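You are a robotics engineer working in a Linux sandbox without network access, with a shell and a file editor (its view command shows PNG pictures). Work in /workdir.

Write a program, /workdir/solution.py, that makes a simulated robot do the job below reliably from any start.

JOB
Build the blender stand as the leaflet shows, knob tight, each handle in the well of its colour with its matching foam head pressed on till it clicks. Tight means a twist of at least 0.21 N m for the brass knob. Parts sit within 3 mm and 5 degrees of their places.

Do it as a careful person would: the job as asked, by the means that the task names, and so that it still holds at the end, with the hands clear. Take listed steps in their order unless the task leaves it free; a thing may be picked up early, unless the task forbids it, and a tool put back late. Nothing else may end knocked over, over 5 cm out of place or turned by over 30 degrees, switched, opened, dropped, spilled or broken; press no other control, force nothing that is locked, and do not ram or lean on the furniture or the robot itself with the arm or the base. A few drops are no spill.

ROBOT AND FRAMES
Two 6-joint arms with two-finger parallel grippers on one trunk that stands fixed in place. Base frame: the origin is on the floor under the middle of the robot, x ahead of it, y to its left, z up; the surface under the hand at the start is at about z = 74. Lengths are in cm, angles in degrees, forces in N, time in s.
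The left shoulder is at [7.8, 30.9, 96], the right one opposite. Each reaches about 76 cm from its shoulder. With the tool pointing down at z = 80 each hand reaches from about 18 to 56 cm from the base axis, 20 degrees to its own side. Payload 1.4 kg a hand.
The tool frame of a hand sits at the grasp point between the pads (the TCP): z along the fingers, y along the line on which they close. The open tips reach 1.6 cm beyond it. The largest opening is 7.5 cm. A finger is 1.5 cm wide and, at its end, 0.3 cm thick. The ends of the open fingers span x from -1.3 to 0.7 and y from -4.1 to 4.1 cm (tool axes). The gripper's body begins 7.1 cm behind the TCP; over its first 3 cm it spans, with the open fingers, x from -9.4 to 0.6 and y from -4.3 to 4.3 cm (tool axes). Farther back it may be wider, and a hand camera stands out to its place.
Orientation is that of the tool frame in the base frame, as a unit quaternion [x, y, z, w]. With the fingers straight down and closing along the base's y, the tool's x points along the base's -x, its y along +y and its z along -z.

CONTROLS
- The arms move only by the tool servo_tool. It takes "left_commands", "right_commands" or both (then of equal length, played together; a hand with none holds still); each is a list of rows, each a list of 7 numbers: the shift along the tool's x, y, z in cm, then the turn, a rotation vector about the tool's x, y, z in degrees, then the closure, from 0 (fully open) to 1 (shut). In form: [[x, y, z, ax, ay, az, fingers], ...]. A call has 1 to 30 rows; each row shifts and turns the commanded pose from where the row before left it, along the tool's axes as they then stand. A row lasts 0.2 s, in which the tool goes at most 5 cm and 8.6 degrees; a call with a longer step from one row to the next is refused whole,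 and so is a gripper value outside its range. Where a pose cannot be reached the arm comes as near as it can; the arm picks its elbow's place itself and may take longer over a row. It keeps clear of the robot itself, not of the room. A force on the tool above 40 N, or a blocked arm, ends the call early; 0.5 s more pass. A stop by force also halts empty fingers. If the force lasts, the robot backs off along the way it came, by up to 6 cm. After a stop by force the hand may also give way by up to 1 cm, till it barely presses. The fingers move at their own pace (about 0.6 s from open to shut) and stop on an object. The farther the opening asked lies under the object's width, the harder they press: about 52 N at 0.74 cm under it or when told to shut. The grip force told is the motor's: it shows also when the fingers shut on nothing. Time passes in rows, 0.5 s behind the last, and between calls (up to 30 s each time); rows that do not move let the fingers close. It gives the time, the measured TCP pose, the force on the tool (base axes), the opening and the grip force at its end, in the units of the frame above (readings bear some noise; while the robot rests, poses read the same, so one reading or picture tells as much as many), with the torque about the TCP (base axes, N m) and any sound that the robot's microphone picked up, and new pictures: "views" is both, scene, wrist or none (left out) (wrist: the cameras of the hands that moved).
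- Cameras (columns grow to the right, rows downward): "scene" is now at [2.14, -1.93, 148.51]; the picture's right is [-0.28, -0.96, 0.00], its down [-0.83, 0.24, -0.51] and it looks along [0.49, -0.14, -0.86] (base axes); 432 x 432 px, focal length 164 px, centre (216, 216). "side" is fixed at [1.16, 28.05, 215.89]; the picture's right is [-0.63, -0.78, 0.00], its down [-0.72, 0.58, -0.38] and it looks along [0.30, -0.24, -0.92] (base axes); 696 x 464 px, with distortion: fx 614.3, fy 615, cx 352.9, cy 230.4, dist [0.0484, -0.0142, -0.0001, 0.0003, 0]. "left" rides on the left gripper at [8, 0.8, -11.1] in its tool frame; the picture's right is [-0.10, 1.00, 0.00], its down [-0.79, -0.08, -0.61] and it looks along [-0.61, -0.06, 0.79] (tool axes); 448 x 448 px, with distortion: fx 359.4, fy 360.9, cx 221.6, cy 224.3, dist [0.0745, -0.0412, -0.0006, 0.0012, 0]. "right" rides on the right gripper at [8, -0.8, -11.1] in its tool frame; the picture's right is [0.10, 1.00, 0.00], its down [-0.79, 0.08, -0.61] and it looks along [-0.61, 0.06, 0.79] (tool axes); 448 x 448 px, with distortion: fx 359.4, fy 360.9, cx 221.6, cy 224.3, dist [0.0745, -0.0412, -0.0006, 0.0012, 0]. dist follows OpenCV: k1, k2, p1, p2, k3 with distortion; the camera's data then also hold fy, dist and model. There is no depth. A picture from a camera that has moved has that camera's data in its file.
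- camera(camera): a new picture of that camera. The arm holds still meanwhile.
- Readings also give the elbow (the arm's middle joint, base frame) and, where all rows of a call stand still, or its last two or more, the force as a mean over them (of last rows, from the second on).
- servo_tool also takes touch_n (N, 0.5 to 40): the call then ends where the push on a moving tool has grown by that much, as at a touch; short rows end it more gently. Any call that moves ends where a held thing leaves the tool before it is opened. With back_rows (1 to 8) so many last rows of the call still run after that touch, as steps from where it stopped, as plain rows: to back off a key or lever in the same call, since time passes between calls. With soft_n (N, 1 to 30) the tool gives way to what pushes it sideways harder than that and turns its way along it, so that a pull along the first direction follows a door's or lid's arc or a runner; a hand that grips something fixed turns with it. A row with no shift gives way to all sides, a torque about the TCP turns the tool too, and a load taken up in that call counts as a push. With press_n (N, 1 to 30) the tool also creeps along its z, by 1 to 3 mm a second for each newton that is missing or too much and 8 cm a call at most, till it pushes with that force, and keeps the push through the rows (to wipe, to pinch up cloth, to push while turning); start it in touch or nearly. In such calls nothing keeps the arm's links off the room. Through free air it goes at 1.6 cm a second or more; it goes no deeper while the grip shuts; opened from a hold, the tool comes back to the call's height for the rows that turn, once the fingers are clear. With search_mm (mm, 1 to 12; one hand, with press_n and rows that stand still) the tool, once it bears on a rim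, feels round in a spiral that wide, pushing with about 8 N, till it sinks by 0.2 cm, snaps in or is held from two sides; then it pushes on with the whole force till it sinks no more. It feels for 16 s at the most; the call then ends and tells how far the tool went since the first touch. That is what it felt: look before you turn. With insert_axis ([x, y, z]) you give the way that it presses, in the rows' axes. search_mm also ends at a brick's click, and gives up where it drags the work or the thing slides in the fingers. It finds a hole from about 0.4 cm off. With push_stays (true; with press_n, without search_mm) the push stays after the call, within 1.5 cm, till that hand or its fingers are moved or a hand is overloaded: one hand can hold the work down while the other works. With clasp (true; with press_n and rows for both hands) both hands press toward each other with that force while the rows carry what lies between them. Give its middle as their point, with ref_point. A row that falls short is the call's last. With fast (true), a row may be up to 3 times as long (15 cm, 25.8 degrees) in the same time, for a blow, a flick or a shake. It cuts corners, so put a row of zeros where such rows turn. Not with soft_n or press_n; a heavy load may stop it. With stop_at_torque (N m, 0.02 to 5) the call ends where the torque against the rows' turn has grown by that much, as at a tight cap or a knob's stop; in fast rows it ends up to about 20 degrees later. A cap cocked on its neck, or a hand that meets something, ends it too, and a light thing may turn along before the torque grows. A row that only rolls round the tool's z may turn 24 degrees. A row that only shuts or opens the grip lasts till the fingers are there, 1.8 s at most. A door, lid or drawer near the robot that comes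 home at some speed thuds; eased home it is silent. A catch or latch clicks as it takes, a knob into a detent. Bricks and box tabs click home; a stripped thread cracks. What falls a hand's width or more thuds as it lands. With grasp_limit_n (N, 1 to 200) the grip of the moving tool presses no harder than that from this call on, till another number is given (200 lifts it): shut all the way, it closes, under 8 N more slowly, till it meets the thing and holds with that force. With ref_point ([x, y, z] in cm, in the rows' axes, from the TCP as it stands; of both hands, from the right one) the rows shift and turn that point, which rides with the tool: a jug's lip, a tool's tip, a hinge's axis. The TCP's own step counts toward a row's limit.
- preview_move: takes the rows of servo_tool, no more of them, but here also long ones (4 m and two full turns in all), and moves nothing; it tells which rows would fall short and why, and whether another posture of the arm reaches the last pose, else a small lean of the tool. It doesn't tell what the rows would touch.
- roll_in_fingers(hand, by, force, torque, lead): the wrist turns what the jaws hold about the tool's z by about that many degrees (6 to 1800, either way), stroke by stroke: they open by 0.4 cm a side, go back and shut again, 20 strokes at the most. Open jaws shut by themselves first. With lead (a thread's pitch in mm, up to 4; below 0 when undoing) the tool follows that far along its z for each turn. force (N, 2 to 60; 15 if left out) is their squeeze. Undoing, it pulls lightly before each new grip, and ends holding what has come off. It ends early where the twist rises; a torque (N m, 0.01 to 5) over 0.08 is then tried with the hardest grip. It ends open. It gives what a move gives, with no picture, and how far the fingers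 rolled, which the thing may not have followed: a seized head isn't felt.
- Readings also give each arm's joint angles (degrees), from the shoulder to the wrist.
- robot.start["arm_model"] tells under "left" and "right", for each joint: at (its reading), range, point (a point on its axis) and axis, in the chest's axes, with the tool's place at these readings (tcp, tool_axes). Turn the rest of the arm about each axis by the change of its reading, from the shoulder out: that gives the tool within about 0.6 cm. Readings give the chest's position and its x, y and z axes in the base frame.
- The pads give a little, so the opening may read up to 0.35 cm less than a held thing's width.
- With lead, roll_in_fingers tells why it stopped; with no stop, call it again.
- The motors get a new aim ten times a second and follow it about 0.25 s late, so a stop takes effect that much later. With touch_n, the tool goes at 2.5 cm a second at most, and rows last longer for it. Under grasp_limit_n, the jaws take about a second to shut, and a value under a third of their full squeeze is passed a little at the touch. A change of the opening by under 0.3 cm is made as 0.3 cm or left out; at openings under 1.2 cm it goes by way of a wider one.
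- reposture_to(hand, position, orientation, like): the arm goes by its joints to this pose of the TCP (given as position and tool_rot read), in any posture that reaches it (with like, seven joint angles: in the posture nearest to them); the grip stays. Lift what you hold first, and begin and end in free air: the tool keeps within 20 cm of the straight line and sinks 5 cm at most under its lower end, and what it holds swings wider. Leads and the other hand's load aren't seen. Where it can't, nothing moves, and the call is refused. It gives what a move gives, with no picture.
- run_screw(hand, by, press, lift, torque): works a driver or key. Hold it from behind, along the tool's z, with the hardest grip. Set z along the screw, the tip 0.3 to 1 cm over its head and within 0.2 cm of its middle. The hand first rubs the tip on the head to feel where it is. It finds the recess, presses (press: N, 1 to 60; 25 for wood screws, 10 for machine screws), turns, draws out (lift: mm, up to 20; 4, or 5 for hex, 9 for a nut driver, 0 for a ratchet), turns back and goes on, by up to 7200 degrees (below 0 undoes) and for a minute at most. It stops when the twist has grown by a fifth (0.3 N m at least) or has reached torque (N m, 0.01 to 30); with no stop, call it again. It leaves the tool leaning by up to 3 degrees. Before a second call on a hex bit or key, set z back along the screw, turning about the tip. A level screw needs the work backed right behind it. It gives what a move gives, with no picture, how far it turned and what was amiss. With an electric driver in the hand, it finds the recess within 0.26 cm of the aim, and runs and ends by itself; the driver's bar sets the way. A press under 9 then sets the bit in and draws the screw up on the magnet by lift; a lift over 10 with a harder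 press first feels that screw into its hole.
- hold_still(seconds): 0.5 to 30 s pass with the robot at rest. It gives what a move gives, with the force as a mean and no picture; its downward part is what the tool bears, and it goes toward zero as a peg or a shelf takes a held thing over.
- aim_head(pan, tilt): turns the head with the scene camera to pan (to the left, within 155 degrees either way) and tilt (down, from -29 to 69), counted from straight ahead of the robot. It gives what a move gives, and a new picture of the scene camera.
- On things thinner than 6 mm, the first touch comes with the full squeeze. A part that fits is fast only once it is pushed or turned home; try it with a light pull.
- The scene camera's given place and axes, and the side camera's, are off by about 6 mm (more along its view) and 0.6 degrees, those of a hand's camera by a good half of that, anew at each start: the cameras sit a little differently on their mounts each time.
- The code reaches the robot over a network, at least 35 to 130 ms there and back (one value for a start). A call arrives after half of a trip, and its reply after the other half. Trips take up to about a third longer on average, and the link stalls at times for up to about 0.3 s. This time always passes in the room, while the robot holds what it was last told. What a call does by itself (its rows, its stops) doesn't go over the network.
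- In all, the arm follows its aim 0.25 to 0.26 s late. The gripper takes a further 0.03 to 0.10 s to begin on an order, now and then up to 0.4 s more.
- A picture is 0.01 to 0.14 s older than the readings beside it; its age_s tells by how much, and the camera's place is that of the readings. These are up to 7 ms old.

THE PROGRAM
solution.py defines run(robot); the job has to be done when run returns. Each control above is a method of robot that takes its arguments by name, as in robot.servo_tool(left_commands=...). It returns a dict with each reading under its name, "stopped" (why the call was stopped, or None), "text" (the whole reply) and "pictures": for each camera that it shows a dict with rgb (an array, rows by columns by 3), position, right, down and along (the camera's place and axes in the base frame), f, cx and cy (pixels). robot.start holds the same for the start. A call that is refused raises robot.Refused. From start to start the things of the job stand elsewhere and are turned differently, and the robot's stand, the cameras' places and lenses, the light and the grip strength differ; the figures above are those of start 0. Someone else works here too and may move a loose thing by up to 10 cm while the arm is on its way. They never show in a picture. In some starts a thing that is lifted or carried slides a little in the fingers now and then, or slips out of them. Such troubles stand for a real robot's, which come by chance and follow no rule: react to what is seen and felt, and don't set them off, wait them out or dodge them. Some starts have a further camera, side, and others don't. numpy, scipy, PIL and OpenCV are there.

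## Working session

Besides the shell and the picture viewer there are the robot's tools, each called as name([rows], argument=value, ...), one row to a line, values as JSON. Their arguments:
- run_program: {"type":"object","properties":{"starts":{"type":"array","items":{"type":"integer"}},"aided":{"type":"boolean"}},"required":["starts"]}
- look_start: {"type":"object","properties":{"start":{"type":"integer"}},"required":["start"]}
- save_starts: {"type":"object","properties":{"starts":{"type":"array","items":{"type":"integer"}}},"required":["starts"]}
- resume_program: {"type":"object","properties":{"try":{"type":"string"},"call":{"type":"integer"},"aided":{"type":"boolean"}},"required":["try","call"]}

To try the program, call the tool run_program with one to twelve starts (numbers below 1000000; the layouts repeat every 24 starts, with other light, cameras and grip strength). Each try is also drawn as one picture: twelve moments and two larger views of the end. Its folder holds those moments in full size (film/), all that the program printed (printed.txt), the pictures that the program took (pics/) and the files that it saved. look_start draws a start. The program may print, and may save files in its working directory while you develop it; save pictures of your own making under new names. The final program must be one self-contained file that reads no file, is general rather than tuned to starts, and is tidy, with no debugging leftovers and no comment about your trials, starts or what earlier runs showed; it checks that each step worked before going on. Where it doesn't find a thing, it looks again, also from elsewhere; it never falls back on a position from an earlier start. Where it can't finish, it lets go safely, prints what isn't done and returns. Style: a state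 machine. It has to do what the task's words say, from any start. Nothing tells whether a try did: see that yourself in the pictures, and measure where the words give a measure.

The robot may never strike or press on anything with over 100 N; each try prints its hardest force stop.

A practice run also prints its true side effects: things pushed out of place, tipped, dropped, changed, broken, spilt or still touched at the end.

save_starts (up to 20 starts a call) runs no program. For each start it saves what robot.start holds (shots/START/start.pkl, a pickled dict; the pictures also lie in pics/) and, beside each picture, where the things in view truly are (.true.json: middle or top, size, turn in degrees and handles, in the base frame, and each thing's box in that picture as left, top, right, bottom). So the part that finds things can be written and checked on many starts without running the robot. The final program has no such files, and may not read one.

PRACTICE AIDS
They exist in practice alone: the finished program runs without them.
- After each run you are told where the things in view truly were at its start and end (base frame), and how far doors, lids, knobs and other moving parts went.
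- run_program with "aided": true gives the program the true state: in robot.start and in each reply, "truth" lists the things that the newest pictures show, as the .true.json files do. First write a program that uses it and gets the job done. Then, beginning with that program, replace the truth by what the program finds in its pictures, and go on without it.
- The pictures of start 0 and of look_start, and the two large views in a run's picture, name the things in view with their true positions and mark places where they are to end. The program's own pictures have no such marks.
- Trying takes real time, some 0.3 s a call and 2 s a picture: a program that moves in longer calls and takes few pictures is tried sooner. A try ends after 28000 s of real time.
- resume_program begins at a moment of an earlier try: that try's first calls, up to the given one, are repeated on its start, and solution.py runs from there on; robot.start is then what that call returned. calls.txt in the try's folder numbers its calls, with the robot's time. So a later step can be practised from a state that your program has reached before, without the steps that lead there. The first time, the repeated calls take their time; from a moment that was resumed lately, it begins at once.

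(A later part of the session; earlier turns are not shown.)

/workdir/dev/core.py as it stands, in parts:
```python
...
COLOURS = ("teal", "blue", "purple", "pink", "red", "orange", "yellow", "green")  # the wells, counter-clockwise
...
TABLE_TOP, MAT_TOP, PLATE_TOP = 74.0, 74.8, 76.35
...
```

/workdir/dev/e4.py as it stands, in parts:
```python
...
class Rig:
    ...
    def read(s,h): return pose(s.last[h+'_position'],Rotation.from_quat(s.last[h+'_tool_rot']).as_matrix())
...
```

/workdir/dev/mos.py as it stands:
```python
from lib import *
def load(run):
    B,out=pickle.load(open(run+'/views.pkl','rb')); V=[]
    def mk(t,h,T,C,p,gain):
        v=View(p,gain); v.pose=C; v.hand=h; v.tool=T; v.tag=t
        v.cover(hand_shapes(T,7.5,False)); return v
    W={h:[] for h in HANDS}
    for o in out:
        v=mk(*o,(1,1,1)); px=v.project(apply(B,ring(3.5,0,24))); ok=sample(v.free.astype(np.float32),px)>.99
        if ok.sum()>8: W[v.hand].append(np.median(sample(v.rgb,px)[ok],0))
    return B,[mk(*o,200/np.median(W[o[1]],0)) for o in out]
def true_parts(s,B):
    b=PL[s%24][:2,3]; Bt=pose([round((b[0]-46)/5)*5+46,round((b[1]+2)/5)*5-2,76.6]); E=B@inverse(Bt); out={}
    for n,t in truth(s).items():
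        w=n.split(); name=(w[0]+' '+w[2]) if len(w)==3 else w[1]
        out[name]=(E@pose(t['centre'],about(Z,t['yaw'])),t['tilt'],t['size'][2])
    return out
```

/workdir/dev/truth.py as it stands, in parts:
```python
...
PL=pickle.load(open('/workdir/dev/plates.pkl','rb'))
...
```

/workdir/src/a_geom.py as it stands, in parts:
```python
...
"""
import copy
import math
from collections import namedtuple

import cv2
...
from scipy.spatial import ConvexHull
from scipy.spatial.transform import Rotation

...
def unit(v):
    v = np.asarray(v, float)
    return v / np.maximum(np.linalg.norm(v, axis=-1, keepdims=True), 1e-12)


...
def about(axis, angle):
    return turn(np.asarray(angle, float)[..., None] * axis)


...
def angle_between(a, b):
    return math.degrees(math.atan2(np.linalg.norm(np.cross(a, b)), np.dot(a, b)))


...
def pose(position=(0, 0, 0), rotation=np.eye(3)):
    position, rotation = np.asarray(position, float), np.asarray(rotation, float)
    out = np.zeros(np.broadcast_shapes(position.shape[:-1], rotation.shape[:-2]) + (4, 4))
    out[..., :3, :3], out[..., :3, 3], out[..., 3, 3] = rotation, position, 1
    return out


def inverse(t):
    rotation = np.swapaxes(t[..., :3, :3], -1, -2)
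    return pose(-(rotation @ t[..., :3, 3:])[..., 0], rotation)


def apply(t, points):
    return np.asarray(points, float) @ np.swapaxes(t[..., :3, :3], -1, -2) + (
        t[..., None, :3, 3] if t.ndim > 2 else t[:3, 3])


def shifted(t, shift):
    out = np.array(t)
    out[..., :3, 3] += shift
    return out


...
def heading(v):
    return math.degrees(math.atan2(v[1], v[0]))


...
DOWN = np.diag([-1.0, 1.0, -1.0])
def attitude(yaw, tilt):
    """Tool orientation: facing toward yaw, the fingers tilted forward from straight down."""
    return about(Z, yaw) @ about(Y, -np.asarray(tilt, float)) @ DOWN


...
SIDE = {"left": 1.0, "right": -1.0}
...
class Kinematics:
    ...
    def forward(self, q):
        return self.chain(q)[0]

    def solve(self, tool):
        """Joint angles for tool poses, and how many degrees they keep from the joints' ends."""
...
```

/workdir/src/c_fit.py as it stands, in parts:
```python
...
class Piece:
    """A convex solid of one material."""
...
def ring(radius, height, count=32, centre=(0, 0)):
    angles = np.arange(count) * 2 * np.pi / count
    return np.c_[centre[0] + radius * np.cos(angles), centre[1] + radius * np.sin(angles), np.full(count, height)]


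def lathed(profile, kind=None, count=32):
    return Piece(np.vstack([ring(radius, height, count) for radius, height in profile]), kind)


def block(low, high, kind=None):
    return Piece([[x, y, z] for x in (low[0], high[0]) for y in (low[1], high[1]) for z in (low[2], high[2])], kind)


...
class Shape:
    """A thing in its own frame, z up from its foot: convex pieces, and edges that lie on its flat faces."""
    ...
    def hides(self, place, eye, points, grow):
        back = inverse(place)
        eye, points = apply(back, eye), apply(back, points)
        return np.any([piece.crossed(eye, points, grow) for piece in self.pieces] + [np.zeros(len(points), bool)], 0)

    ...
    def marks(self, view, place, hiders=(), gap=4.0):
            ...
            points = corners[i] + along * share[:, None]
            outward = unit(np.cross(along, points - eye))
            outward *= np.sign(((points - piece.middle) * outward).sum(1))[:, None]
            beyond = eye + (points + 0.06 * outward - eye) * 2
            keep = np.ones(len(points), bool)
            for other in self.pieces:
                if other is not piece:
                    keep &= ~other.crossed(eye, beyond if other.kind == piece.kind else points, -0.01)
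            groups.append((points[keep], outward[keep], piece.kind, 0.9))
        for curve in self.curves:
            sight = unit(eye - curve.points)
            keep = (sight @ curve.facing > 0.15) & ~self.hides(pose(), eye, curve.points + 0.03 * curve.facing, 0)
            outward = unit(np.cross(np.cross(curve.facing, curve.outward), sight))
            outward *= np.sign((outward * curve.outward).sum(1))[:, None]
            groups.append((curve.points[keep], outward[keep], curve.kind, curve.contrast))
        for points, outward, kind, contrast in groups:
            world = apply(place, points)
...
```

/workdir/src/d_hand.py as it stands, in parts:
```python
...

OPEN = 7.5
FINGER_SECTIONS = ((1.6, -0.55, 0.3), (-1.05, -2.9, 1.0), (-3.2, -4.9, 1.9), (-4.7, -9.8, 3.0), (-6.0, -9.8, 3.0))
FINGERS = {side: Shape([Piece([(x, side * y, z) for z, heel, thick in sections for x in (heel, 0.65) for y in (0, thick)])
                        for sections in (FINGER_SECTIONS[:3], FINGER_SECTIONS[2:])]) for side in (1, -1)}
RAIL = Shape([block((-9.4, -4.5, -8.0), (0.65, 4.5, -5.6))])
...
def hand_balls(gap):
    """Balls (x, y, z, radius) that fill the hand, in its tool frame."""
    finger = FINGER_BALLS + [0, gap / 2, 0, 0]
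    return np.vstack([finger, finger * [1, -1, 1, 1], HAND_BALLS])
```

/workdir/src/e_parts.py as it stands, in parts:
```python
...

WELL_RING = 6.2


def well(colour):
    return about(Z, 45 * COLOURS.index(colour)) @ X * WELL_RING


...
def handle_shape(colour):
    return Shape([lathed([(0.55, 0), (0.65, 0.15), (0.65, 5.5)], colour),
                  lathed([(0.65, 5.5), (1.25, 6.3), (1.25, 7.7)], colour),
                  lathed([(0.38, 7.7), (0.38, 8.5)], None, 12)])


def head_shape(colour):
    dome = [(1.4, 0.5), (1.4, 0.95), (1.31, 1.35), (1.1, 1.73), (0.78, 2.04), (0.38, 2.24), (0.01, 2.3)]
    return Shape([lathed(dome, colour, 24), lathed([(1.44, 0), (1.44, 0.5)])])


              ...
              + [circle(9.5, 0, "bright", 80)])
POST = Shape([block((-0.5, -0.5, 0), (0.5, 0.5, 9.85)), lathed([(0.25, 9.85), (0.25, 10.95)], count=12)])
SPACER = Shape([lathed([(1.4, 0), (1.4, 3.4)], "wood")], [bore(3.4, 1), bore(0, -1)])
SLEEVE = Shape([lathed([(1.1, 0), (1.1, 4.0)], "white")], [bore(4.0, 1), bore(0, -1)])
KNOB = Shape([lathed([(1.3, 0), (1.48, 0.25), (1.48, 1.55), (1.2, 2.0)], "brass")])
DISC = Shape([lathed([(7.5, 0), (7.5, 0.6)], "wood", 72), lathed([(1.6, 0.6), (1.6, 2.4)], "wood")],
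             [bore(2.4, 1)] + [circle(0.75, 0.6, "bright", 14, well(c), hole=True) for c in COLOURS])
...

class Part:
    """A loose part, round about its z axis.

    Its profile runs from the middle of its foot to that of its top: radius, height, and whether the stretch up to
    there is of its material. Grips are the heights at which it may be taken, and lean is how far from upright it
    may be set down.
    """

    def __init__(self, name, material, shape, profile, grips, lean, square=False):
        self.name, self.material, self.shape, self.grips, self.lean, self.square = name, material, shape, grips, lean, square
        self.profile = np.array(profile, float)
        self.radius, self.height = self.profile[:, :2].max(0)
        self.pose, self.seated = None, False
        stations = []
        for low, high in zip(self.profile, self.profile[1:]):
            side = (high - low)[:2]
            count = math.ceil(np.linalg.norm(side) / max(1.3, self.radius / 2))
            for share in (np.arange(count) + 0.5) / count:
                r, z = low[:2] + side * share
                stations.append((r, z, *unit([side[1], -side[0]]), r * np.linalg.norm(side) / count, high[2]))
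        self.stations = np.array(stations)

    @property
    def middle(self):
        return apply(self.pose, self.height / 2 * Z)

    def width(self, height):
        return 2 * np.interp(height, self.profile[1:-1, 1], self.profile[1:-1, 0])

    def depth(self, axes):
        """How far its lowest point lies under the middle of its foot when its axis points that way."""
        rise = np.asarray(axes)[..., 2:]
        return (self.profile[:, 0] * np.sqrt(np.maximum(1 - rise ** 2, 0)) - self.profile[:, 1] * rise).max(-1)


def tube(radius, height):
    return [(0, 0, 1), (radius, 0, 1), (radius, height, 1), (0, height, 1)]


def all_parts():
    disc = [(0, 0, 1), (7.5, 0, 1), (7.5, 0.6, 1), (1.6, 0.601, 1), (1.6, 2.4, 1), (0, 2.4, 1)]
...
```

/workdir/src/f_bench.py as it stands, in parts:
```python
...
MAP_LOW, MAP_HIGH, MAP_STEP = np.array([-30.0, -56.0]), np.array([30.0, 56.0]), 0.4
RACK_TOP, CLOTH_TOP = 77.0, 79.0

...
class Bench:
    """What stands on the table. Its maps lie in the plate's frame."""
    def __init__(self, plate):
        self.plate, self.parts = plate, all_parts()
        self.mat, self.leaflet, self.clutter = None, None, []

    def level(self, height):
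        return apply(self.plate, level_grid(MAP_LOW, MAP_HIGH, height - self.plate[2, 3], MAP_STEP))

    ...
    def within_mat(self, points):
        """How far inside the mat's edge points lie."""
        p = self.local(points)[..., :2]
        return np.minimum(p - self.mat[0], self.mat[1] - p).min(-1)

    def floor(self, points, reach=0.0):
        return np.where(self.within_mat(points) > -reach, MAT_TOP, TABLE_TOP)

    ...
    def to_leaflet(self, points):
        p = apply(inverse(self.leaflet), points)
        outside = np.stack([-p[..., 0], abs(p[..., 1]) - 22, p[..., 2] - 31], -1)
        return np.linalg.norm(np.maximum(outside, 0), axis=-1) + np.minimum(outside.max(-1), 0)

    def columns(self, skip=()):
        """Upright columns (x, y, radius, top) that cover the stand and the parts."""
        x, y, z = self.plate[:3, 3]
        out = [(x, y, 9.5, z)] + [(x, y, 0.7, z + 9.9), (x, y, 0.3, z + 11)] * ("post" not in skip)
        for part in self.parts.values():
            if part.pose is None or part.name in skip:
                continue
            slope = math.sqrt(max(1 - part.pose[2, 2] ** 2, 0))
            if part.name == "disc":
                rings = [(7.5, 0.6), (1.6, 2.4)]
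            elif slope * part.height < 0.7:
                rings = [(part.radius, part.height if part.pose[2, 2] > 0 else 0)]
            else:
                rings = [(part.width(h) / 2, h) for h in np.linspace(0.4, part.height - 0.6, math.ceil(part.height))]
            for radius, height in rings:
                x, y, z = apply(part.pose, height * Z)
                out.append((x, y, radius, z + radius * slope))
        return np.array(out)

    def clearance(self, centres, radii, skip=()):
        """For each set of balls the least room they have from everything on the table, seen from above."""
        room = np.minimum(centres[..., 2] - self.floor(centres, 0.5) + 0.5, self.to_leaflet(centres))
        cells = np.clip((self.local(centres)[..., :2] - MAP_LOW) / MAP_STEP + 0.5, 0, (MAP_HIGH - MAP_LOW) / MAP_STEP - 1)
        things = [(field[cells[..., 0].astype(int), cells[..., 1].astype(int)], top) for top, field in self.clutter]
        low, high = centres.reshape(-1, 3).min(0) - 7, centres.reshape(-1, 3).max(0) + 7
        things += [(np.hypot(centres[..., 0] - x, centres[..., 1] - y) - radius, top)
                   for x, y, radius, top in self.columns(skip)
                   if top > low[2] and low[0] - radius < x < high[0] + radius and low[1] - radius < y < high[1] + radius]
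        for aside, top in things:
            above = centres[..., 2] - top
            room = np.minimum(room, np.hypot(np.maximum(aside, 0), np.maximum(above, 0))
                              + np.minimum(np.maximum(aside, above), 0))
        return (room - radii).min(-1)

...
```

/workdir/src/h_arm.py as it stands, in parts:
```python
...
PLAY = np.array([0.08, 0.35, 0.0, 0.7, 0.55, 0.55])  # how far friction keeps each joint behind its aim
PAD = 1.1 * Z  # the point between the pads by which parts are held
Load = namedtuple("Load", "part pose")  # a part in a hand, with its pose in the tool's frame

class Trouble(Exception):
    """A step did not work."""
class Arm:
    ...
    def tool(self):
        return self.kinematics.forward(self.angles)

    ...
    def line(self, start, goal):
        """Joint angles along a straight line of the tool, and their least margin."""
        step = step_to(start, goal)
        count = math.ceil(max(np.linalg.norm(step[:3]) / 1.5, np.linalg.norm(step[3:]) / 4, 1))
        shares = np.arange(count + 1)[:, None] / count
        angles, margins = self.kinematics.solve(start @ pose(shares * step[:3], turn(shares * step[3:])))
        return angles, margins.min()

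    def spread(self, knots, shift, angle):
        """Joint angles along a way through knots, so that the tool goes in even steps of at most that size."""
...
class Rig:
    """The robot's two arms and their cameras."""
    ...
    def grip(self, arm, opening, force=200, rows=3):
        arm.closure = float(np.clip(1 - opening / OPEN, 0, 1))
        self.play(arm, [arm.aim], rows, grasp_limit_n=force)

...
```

```bash
cd /workdir && cat > src/i_plan.py <<'E'


# ---------------------------------------------------------------------------------------------- planning

TRAVEL_HEIGHT = 85.5  # above everything that stands loose on the table
SIGHT_ANGLE = 19.0  # from the tool's axis to the middle of what its camera sees past the fingers
GRID_STEP = 5
GRID = np.arange(-180.0, 180.0, GRID_STEP)
GRIPS = pose(rotation=attitude(GRID[None], GRID[:, None])) @ pose(-PAD)  # by tilt and yaw, about the pads' point
PICK_ROOM, RELEASE_ROOM, PICK_RISE = 1.8, 0.9, 5.0
DETOUR = 6.0  # the cost of setting a part down and taking it anew
Pick = namedtuple("Pick", "cost arm pose grip")  # the part's pose, and the tool's pose in the part's frame


def excess(value, scale):
    return (np.maximum(value, 0) / scale) ** 2


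class Planner:
    """Chooses grips, viewpoints and ways that keep clear of what is on the table."""

    def __init__(self, rig, bench):
        self.rig, self.bench = rig, bench

    def room(self, arm, angles, skip=()):
        """The room that an arm has at each of some joint angles, and the height of its lowest point."""
        other, balls = self.rig.other(arm), arm.balls()
        centres = apply(arm.kinematics.forward(angles), balls[:, :3])
        links = arm.links(angles)
        mine = np.concatenate([centres, links], 1), np.r_[balls[:, 3], [5] * links.shape[1]]
        theirs = other.balls()
        theirs = np.vstack([np.c_[apply(other.tool, theirs[:, :3]), theirs[:, 3]],
                            np.insert(other.links(other.angles), 3, 5, axis=1)])
        apart = cdist(mine[0].reshape(-1, 3), theirs[:, :3]) - theirs[:, 3]
        apart = (apart.min(1).reshape(mine[0].shape[:2]) - mine[1]).min(1)
        trunk = (mine[0][:, :-4, 0] - mine[1][:-4] - 8).min(1)
        room = np.minimum(self.bench.clearance(*mine, skip), np.minimum(apart - 1.5, trunk))
        return room, (mine[0][..., 2] - mine[1]).min(1)

    def exits(self, arm, tool):
        """Straight ways from a pose up into free air, each with its cost."""
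        home, out = unit((arm.kinematics.root - tool[:3, 3]) * [1, 1, 0]), []
        least = min(1.0, arm.kinematics.solve(tool)[1] - 0.3)
        for rise, back in itertools.product((0, 3, 6, 9, 13, 17), (0, 4, 10)):
            angles, margin = arm.line(tool, shifted(tool, rise * Z + back * home))
            if margin > least:
                room, lowest = self.room(arm, angles)
                if room.min() > min(room[0] - 0.2, 1.0) and room[-1] > 1.2:
                    out.append((rise + 1.5 * back + 4 * max(TRAVEL_HEIGHT - lowest[-1], 0), angles, lowest[-1]))
        return out

    def route(self, arm, goal):
        """Three stretches of joint angles to a pose: up, across and down."""
        pairs = sorted(itertools.product(self.exits(arm, arm.tool), self.exits(arm, goal)),
                       key=lambda pair: pair[0][0] + pair[1][0])
        high = arm.kinematics.solve(pose([34, 18 * SIDE[arm.hand], 102], attitude(-15 * SIDE[arm.hand], 25)))[0]
        for via in ([], [high]):
            for (_, up, first), (_, down, last) in pairs[:10] + pairs[10::6]:
                across = arm.spread([up[-1], *via, down[-1]], 1.5, 4)
                room, lowest = self.room(arm, across)
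                if room.min() > 1.2 and lowest.min() > min(first, last, TRAVEL_HEIGHT) - 0.7:
                    return up, across, down[::-1]
        raise Trouble(f"no free way for the {arm.hand} arm")

    def viewpoints(self, arm, point, distance, slope, yaw_cost=lambda yaws: 0, hiders=(), also=()):
        """Tool poses from which an arm's camera sees a point, the best first, each with its cost.

        The slope is that of the line of sight from straight down. Points named by also have to be unhidden too.
        """
        yaws, slopes, distances = (a.ravel() for a in np.meshgrid(
            np.arange(-150.0, 151, 7.5), np.arange(0.0, 81, 5), distance + np.array([-3, 0, 3, 6, 10, 15, 22])))
        rotations = attitude(yaws, slopes - SIGHT_ANGLE)
        reach = arm.mount[:3, 3] + distances[:, None] * (about(Y, -SIGHT_ANGLE) @ Z)
        tools = pose(point - (rotations @ reach[..., None])[..., 0], rotations)
        angles, margins = arm.kinematics.solve(tools)
        costs = (((slopes - slope) / 12) ** 2 + ((distances - distance) / 5) ** 2 + yaw_cost(yaws)
                 + excess(12 - margins, 8) + (angles[:, 4] / 70) ** 2 + (angles[:, 5] / 90) ** 2)
        order = np.flatnonzero(margins > 3)
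        order, out = order[np.argsort(costs[order])], []
        for first in range(0, len(order), 120):
            batch = order[first:first + 120]
            room, lowest = self.room(arm, angles[batch])
            eyes = (tools[batch] @ arm.mount)[:, :3, 3]
            hidden = sum(np.any([shape.hides(place, spot, eyes, 0.3) for shape, place in hiders] + [room < -99], 0)
                         for spot in [point, *also])
            out += [(costs[i] + 8 * count, tools[i]) for i, count, ok in
                    zip(batch, hidden, (room > 2.5) & (lowest > TRAVEL_HEIGHT - 3)) if ok]
            if out and min(cost for cost, _ in out) < costs[batch[-1]]:
                break
        return sorted(out, key=lambda option: option[0])

    def hold_costs(self, arm, tools, opening, rise, skip):
        """What it costs to come down by rise into each of some tool poses; infinite where it can't be done."""
        angles, margins = arm.kinematics.solve(tools)
        margins = np.minimum(margins, arm.kinematics.solve(shifted(tools, rise * Z))[1])
        costs, ok = np.full(margins.shape, np.inf), (margins > 1) & (tools[..., 2, 2] < 0.05)
        if ok.any():
            balls = hand_balls(opening)
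            room = self.bench.clearance(apply(tools[ok], balls[:, :3]), balls[:, 3], skip)
            tilts = np.degrees(np.arccos(-tools[ok][:, 2, 2].clip(-1, 1)))
            costs[ok] = np.where(room > 0, excess(0.9 - room, 0.35) + excess(14 - margins[ok], 7)
                                 + excess(abs(tilts - 22) - 8, 25) + (angles[ok][:, 4] / 45) ** 2
                                 + (angles[ok][:, 5] / 75) ** 2, np.inf)
        return costs

    def seat_costs(self, arm, part, tools):
        """The same for tool poses that hold a part in its seat."""
        drops = part.drop(tools[..., 2, 2])
        return excess(drops, 1.5) + self.hold_costs(arm, shifted(tools, drops[..., None] * Z), part.width + RELEASE_ROOM,
                                                    part.entry + 1, (part.name, *part.mates))

    def seat_table(self, arm, part):
        """The cost of seating a part for each grip on it."""
        table = self.seat_costs(arm, part, self.bench.seat(part) @ pose(part.grip * Z) @ GRIPS)
        if part.square:
            return np.tile(table.reshape(len(GRID), 4, -1).min(1), 4)
        return table.min(1, keepdims=True) + 0 * GRID

    def free_spots(self, part):
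        """Some free places on the mat in easy reach."""
        points = self.bench.level(MAT_TOP + 0.5)[::3, ::3].reshape(-1, 3)
        points = points[self.bench.within_mat(points) > part.radius + 1.5]
        rooms = self.bench.clearance(points[:, None], np.zeros(1), (part.name,), False)
        spots = []
        for middle in ([33, 0], [33, 17], [33, -17]):
            costs = np.linalg.norm(points[:, :2] - middle, axis=1) + 3 * np.maximum(part.radius + 5 - rooms, 0)
            for _ in range(3):
                for spot in spots:
                    costs[np.linalg.norm(points - spot, axis=1) < 4.5] = np.inf
                costs[rooms < part.radius + 1] = np.inf
                if np.isfinite(costs.min()):
                    spots.append(points[costs.argmin()])
        return [np.r_[spot[:2], MAT_TOP] for spot in spots]

    def detours(self, part):
        """For each arm the ways to set a part down, as (spot, slope of its axis, costs by grip tilt and yaw)."""
        arms, out = self.rig.arms, {arm: [] for arm in self.rig.arms}
        onward = {arm: self.seat_table(arm, part).min(1) for arm in arms}
        spots = self.free_spots(part)

        def tables(spot, height):
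            return {arm: self.hold_costs(arm, pose(spot + height * Z) @ GRIPS, part.width + PICK_ROOM, PICK_RISE,
                                         (part.name,)) for arm in arms}

        def sloped(table, slope):
            return np.roll(table, slope // GRID_STEP, 0)

        for spot in spots:
            table = tables(spot, part.grip)
            after = DETOUR + min((table[arm].min(1) + onward[arm]).min() for arm in arms)
            for arm, lean in itertools.product(arms, range(-part.lean, part.lean + 1, GRID_STEP)):
                out[arm].append((spot, lean, sloped(table[arm], lean) + after + (lean / 10) ** 2))
        if part.name == "disc":
            return out
        onward = {arm: np.min([onward[arm]] + [costs.min(1) for _, _, costs in out[arm]], 0) for arm in arms}
        for spot in spots[::2]:
            table = tables(spot, part.radius)
            after = 2 * DETOUR + np.min([np.roll((sloped(table[arm], slope) + onward[arm][:, None]).min(0), half)
                                         for arm in arms for slope, half in ((90, 0), (-90, len(GRID) // 2))], 0)
            for arm, slope in itertools.product(arms, (80, 90, 100, -80, -90, -100)):
                out[arm].append((spot, slope, sloped(table[arm], slope) + np.roll(after, (slope < 0) * len(GRID) // 2)
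                                 + (abs(slope) != 90)))
        return out

    def pick(self, part, arms=None):
        """The best way to take a part: so that it can be seated at once, or else set down for a better grip."""
        grips = pose(part.grip * Z) @ GRIPS
        costs = [(arm, stance, self.hold_costs(arm, stance @ grips, part.width + PICK_ROOM, PICK_RISE, (part.name,)))
                 for arm in arms or self.rig.arms for stance in part.stances()]

        def best(onward):
            totals = [(table + onward[arm], arm, stance) for arm, stance, table in costs]
            return min((Pick(total.min(), arm, stance, grips.reshape(-1, 4, 4)[total.argmin()])
                        for total, arm, stance in totals), key=lambda choice: choice.cost)

        choice = best({arm: self.seat_table(arm, part) for arm in arms or self.rig.arms})
        if choice.cost > DETOUR + 3:
            onward = {arm: np.min([np.full(len(GRID), np.inf)] + [table.min(1) for _, _, table in ways], 0)[:, None]
                      for arm, ways in self.detours(part).items()}
            choice = min(choice, best(onward), key=lambda option: option.cost)
        if not np.isfinite(choice.cost):
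            raise Trouble(f"no way to take the {part.name}")
        return choice

    def put(self, arm):
        """Where to take the part in a hand: its pose there, and whether that is its seat."""
        part, held = arm.load
        places = self.bench.seat(part) @ pose(rotation=about(Z, GRID[::90 // GRID_STEP] if part.square else GRID))
        costs = self.seat_costs(arm, part, places @ inverse(held))
        best = costs.min(), places[costs.argmin()], True
        if best[0] > DETOUR + 2:
            tilt = math.degrees(math.atan2(-held[0, 2], -held[2, 2]))
            row = round((tilt + 180) / GRID_STEP) % len(GRID)
            spin = about(Z, -heading(held[1, :3]) + 90)
            for spot, slope, table in self.detours(part)[arm]:
                if table[row].min() < best[0]:
                    rotation = about(Z, GRID[table[row].argmin()]) @ about(Y, slope) @ spin
                    foot = spot - rotation[:, 2] * [1, 1, 0] * part.grip + part.depth(rotation[:, 2]) * Z
                    best = table[row].min(), pose(foot, rotation), False
        if not np.isfinite(best[0]):
            raise Trouble(f"no way to put the {part.name} down")
        return best[1:]
E
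python - <<'E'
p='/workdir/src/a_geom.py'; s=open(p).read()
s=s.replace('import copy\nimport math\n','import copy\nimport itertools\nimport math\n').replace('from scipy.spatial.transform','from scipy.spatial.distance import cdist\nfrom scipy.spatial.transform')
open(p,'w').write(s)
p='/workdir/src/e_parts.py'; s=open(p).read()
a=s.index('class Part:')
s=s[:a]+'''class Part:
    """A loose part, round about its z axis.

    Its profile runs from the middle of its foot to that of its top: radius, height, and whether the stretch up to
    there is of its material. It is taken at the height grip, and may be set down by lean from upright. Its seat is
    given in the plate's frame; from entry above that it may touch its mates, the things it goes onto.
    """

    def __init__(self, name, material, shape, profile, grip, lean, seat, entry, mates, square=False):
        self.name, self.material, self.shape, self.profile = name, material, shape, np.array(profile, float)
        self.grip, self.lean, self.seat, self.entry, self.mates, self.square = grip, lean, seat, entry, mates, square
        self.radius, self.height = self.profile[:, :2].max(0)
        self.width = 2 * self.radius_at(grip)
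        self.pose, self.seated = None, False
        stations = []
        for low, high in zip(self.profile, self.profile[1:]):
            side = (high - low)[:2]
            count = math.ceil(np.linalg.norm(side) / max(1.3, self.radius / 2))
            for share in (np.arange(count) + 0.5) / count:
                r, z = low[:2] + side * share
                stations.append((r, z, *unit([side[1], -side[0]]), r * np.linalg.norm(side) / count, high[2]))
        self.stations = np.array(stations)

    @property
    def middle(self):
        return apply(self.pose, self.height / 2 * Z)

    @property
    def reversible(self):
        return self.name in ("spacer", "sleeve")

    def radius_at(self, height):
        return np.interp(height, self.profile[1:-1, 1], self.profile[1:-1, 0])

    def depth(self, axes):
        """How far its lowest point lies under the middle of its foot when its axis points that way."""
        rise = np.asarray(axes)[..., 2:]
        return (self.profile[:, 0] * np.sqrt(np.maximum(1 - rise ** 2, 0)) - self.profile[:, 1] * rise).max(-1)

    def stances(self):
        """Its pose, and the same end for end if that makes no odds."""
        return [self.pose] + [self.pose @ pose(self.height * Z, about(X, 180))] * self.reversible

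    def drop(self, dip):
        """How far above its seat the post's tip stops a hand whose fingers dip so much (their z in the base frame)."""
        above = STUD_TOP + 0.5 - self.seat[2] - self.grip - (PAD_TO_RAIL / np.maximum(-dip, 0.1))
        return np.maximum(above, 0) * self.square

    def balls(self, place):
        """Balls (x, y, z, radius) that cover it."""
        if self.name == "disc":
            balls = np.insert(np.vstack([ring(6.5, 0.3, 24), ring(4, 0.3, 12), [[0, 0, 1]]]), 3, 1.2, axis=1)
        else:
            heights = np.linspace(0.7, self.height - 0.7, math.ceil(self.height))
            balls = np.c_[heights[:, None] * Z, self.radius_at(heights)]
        return np.c_[apply(place, balls[:, :3]), balls[:, 3]]


def tube(radius, height):
    return [(0, 0, 1), (radius, 0, 1), (radius, height, 1), (0, height, 1)]


def all_parts():
    """The loose parts, in the leaflet's order."""
    disc = [(0, 0, 1), (7.5, 0, 1), (7.5, 0.6, 1), (1.6, 0.601, 1), (1.6, 2.4, 1), (0, 2.4, 1)]
    handle = [(0, 0, 1), (0.65, 0, 1), (0.65, 5.5, 1), (1.25, 6.3, 1), (1.25, 7.7, 1), (0.4, 7.7, 1), (0, 8.5, 0)]
    head = [(0, 0, 0), (1.44, 0, 0), (1.42, 0.5, 0), (1.38, 1.1, 1), (1.1, 1.73, 1), (0.55, 2.18, 1), (0, 2.3, 1)]
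    parts = [Part("spacer", "wood", SPACER, tube(1.4, 3.4), 2.3, 15, 0 * Z, STUD_TOP, ("post",), True),
             Part("disc", "wood", DISC, disc, 1.85, 0, 3.4 * Z, STUD_TOP - 3.4, ("post",), True),
             Part("sleeve", "white", SLEEVE, tube(1.1, 4.0), 2.6, 10, 5.8 * Z, STUD_TOP - 5.8, ("post",), True),
             Part("knob", "brass", KNOB, tube(1.45, 1.9), 1.1, 25, 9.8 * Z, STUD_TOP - 9.8, ("post", "sleeve"))]
    parts += [Part(f"{c} handle", c, handle_shape(c), handle, 6.9, 0, well(c) - WELL_DEPTH * Z, 4 + WELL_DEPTH, ())
              for c in COLOURS]
    parts += [Part(f"{c} head", c, head_shape(c), head, 1.0, 25, well(c) + (7.7 - WELL_DEPTH) * Z, 0.8, (f"{c} handle",))
              for c in COLOURS]
    return {part.name: part for part in parts}
'''
s=s.replace('WELL_RING = 6.2\n','WELL_RING, WELL_DEPTH, POST_TOP, STUD_TOP = 6.2, 1.2, 9.85, 10.95\n')
s=s.replace("POST = Shape([block((-0.5, -0.5, 0), (0.5, 0.5, 9.85)), lathed([(0.25, 9.85), (0.25, 10.95)], count=12)])",
'''POST = Shape([Piece([(x * half, y * half, z) for half, z in ((0.5, 0), (0.5, POST_TOP - 0.35), (0.35, POST_TOP))
                     for x in (-1, 1) for y in (-1, 1)], "white"),
              lathed([(0.25, POST_TOP), (0.25, STUD_TOP)], "white", 12)])''')
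open(p,'w').write(s)
p='/workdir/src/d_hand.py'; s=open(p).read()
s=s.replace('OPEN = 7.5\n','''OPEN = 7.5
PAD = 1.1 * Z  # the point between the pads by which parts are held
PAD_TO_RAIL = 6.7
''')
open(p,'w').write(s)
p='/workdir/src/h_arm.py'; s=open(p).read()
s=s.replace('PAD = 1.1 * Z  # the point between the pads by which parts are held\n','')
open(p,'w').write(s)
p='/workdir/src/c_fit.py'; s=open(p).read()
s=s.replace("groups.append((points[keep], outward[keep], piece.kind, 0.9))",'groups.append((points[keep], outward[keep], piece.kind, 0.0 if piece.kind == "white" else 0.9))')
open(p,'w').write(s)
p='/workdir/src/f_bench.py'; s=open(p).read()
s=s.replace('''        self.mat, self.leaflet, self.clutter = None, None, []
''','''        self.mat = np.array([[-22.0, -34.0], [12.0, 34.0]])
        self.leaflet = plate @ pose([13, 0, TABLE_TOP - PLATE_TOP], about(Y, 28))
        self.clutter = [(UNKNOWN_TOP, np.zeros(self.level(0).shape[:2]))]

    def seat(self, part):
        return self.plate @ pose(part.seat)
''').replace('RACK_TOP, CLOTH_TOP = 77.0, 79.0','RACK_TOP, CLOTH_TOP, UNKNOWN_TOP = 77.0, 79.0, 86.0')
s=s.replace('part.width(h) / 2','part.radius_at(h)')
s=s.replace('def clearance(self, centres, radii, skip=()):','def clearance(self, centres, radii, skip=(), floor=True):')
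s=s.replace('''        room = np.minimum(centres[..., 2] - self.floor(centres, 0.5) + 0.5, self.to_leaflet(centres))
''','''        room = self.to_leaflet(centres)
        if floor:
            room = np.minimum(room, centres[..., 2] - self.floor(centres, 0.5) + 0.5)
''')
open(p,'w').write(s)
E
cat > dev/lib.py <<'E'
import sys,pickle,time,os,glob; sys.path.insert(0,'/workdir/dev'); sys.path.insert(0,'/workdir')
for f in sorted(glob.glob('/workdir/src/*.py')): exec(compile(open(f).read(),f,'exec'))
from mont import mont
from truth import truth,PL
np.set_printoptions(precision=2,suppress=True,linewidth=170)
def rd(r,h): return pose(r[h+'_position'],Rotation.from_quat(r[h+'_tool_rot']).as_matrix())
E
cat > dev/t3.py <<'E'
from mos import *
class R: pass
for s in map(int,sys.argv[1:]):
    r=R(); r.start=pickle.load(open('/workdir/shots/%d/start.pkl'%s,'rb')); rig=Rig(r)
    b0=PL[s][:2,3]; B=pose([round((b0[0]-46)/5)*5+46,round((b0[1]+2)/5)*5-2,76.6]); b=Bench(B); b.clutter=[]
    b.mat=np.array([[-21.5,-34],[12.8,34]]); b.leaflet=B@pose([16.5,0,-2.6],about(Y,30))
    f='/workdir/runs/008_start%d/bench.pkl'%s
    if os.path.exists(f): d=pickle.load(open(f,'rb')); b.leaflet=B@inverse(d['plate'])@d['leaflet']; b.clutter=d['clutter']
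    for n,(T,tilt,h) in true_parts(s,B).items():
        if n not in b.parts: continue
        p=b.parts[n]; R_=T[:3,:3]@about(Y,tilt if tilt>35 else 0); p.pose=pose(T[:3,3]-R_[:,2]*p.height/2,R_)
    P=Planner(rig,b); out=[]; t0=time.time()
    for n,p in b.parts.items():
        if p.pose is not None:
            try:
                c=P.pick(p); c.arm.load=Load(p,inverse(c.grip)); pl,seat=P.put(c.arm); c.arm.load=None
                T=c.pose@c.grip; tilt=angle_between(T[:3,2],-Z)
                if c.cost>5 or not seat: out.append('%s %s c%.0f t%.0f%s'%(n,c.arm.hand[0],c.cost,tilt,'' if seat else ' DOWN%.0f'%angle_between(pl[:3,2],Z)))
            except Trouble as e: out.append(str(e).upper())
        p.pose=b.seat(p)
    print(s,B[:2,3],'; '.join(out),'%.0fs'%(time.time()-t0),flush=True)
E
cd dev && (timeout 560 python t3.py 0 1 2 3 4 5 6 7 8 9 10 11 > ../v/a.txt 2>&1 & timeout 560 python t3.py 12 13 14 15 16 17 18 19 20 21 22 23 > ../v/b.txt 2>&1; wait); cat ../v/a.txt ../v/b.txt
```

```text
0 [46. -7.] sleeve l c9 t16 2s
1 [56. -7.] knob l c6 t55; teal handle r c5 t55; orange head r c6 t52 1s
2 [51. -2.] green handle r c6 t65 1s
3 [51. -7.]  2s
4 [46. -7.] teal handle l c6 t22 2s
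5 [46. -7.]  2s
6 [56. -2.] teal handle r c6 t55 1s
7 [46.  3.]  2s
8 [61. -2.] teal handle l c9 t75 1s
9 [51.  3.] knob l c6 t20 1s
10 [51.  8.]  2s
11 [51. -2.] NO WAY TO TAKE THE YELLOW HEAD 2s
12 [46.  3.]  2s
13 [ 46. -12.]  2s
14 [51. -2.] spacer l c10 t55; sleeve l c23 t44 DOWN90; knob l c6 t10 DOWN0 5s
15 [56. -2.] NO WAY TO TAKE THE KNOB; teal handle l c12 t20 DOWN0 3s
16 [61.  8.] NO WAY TO TAKE THE KNOB; teal handle l c18 t45 DOWN0; NO WAY TO TAKE THE ORANGE HEAD 4s
17 [ 46. -12.]  2s
18 [46. -2.]  2s
19 [51. -7.] spacer l c7 t15 DOWN0 3s
20 [51.  3.]  1s
21 [46. -7.]  2s
22 [ 56. -12.] teal handle r c5 t55; NO WAY TO TAKE THE YELLOW HEAD 2s
23 [46. -7.]  2s
```

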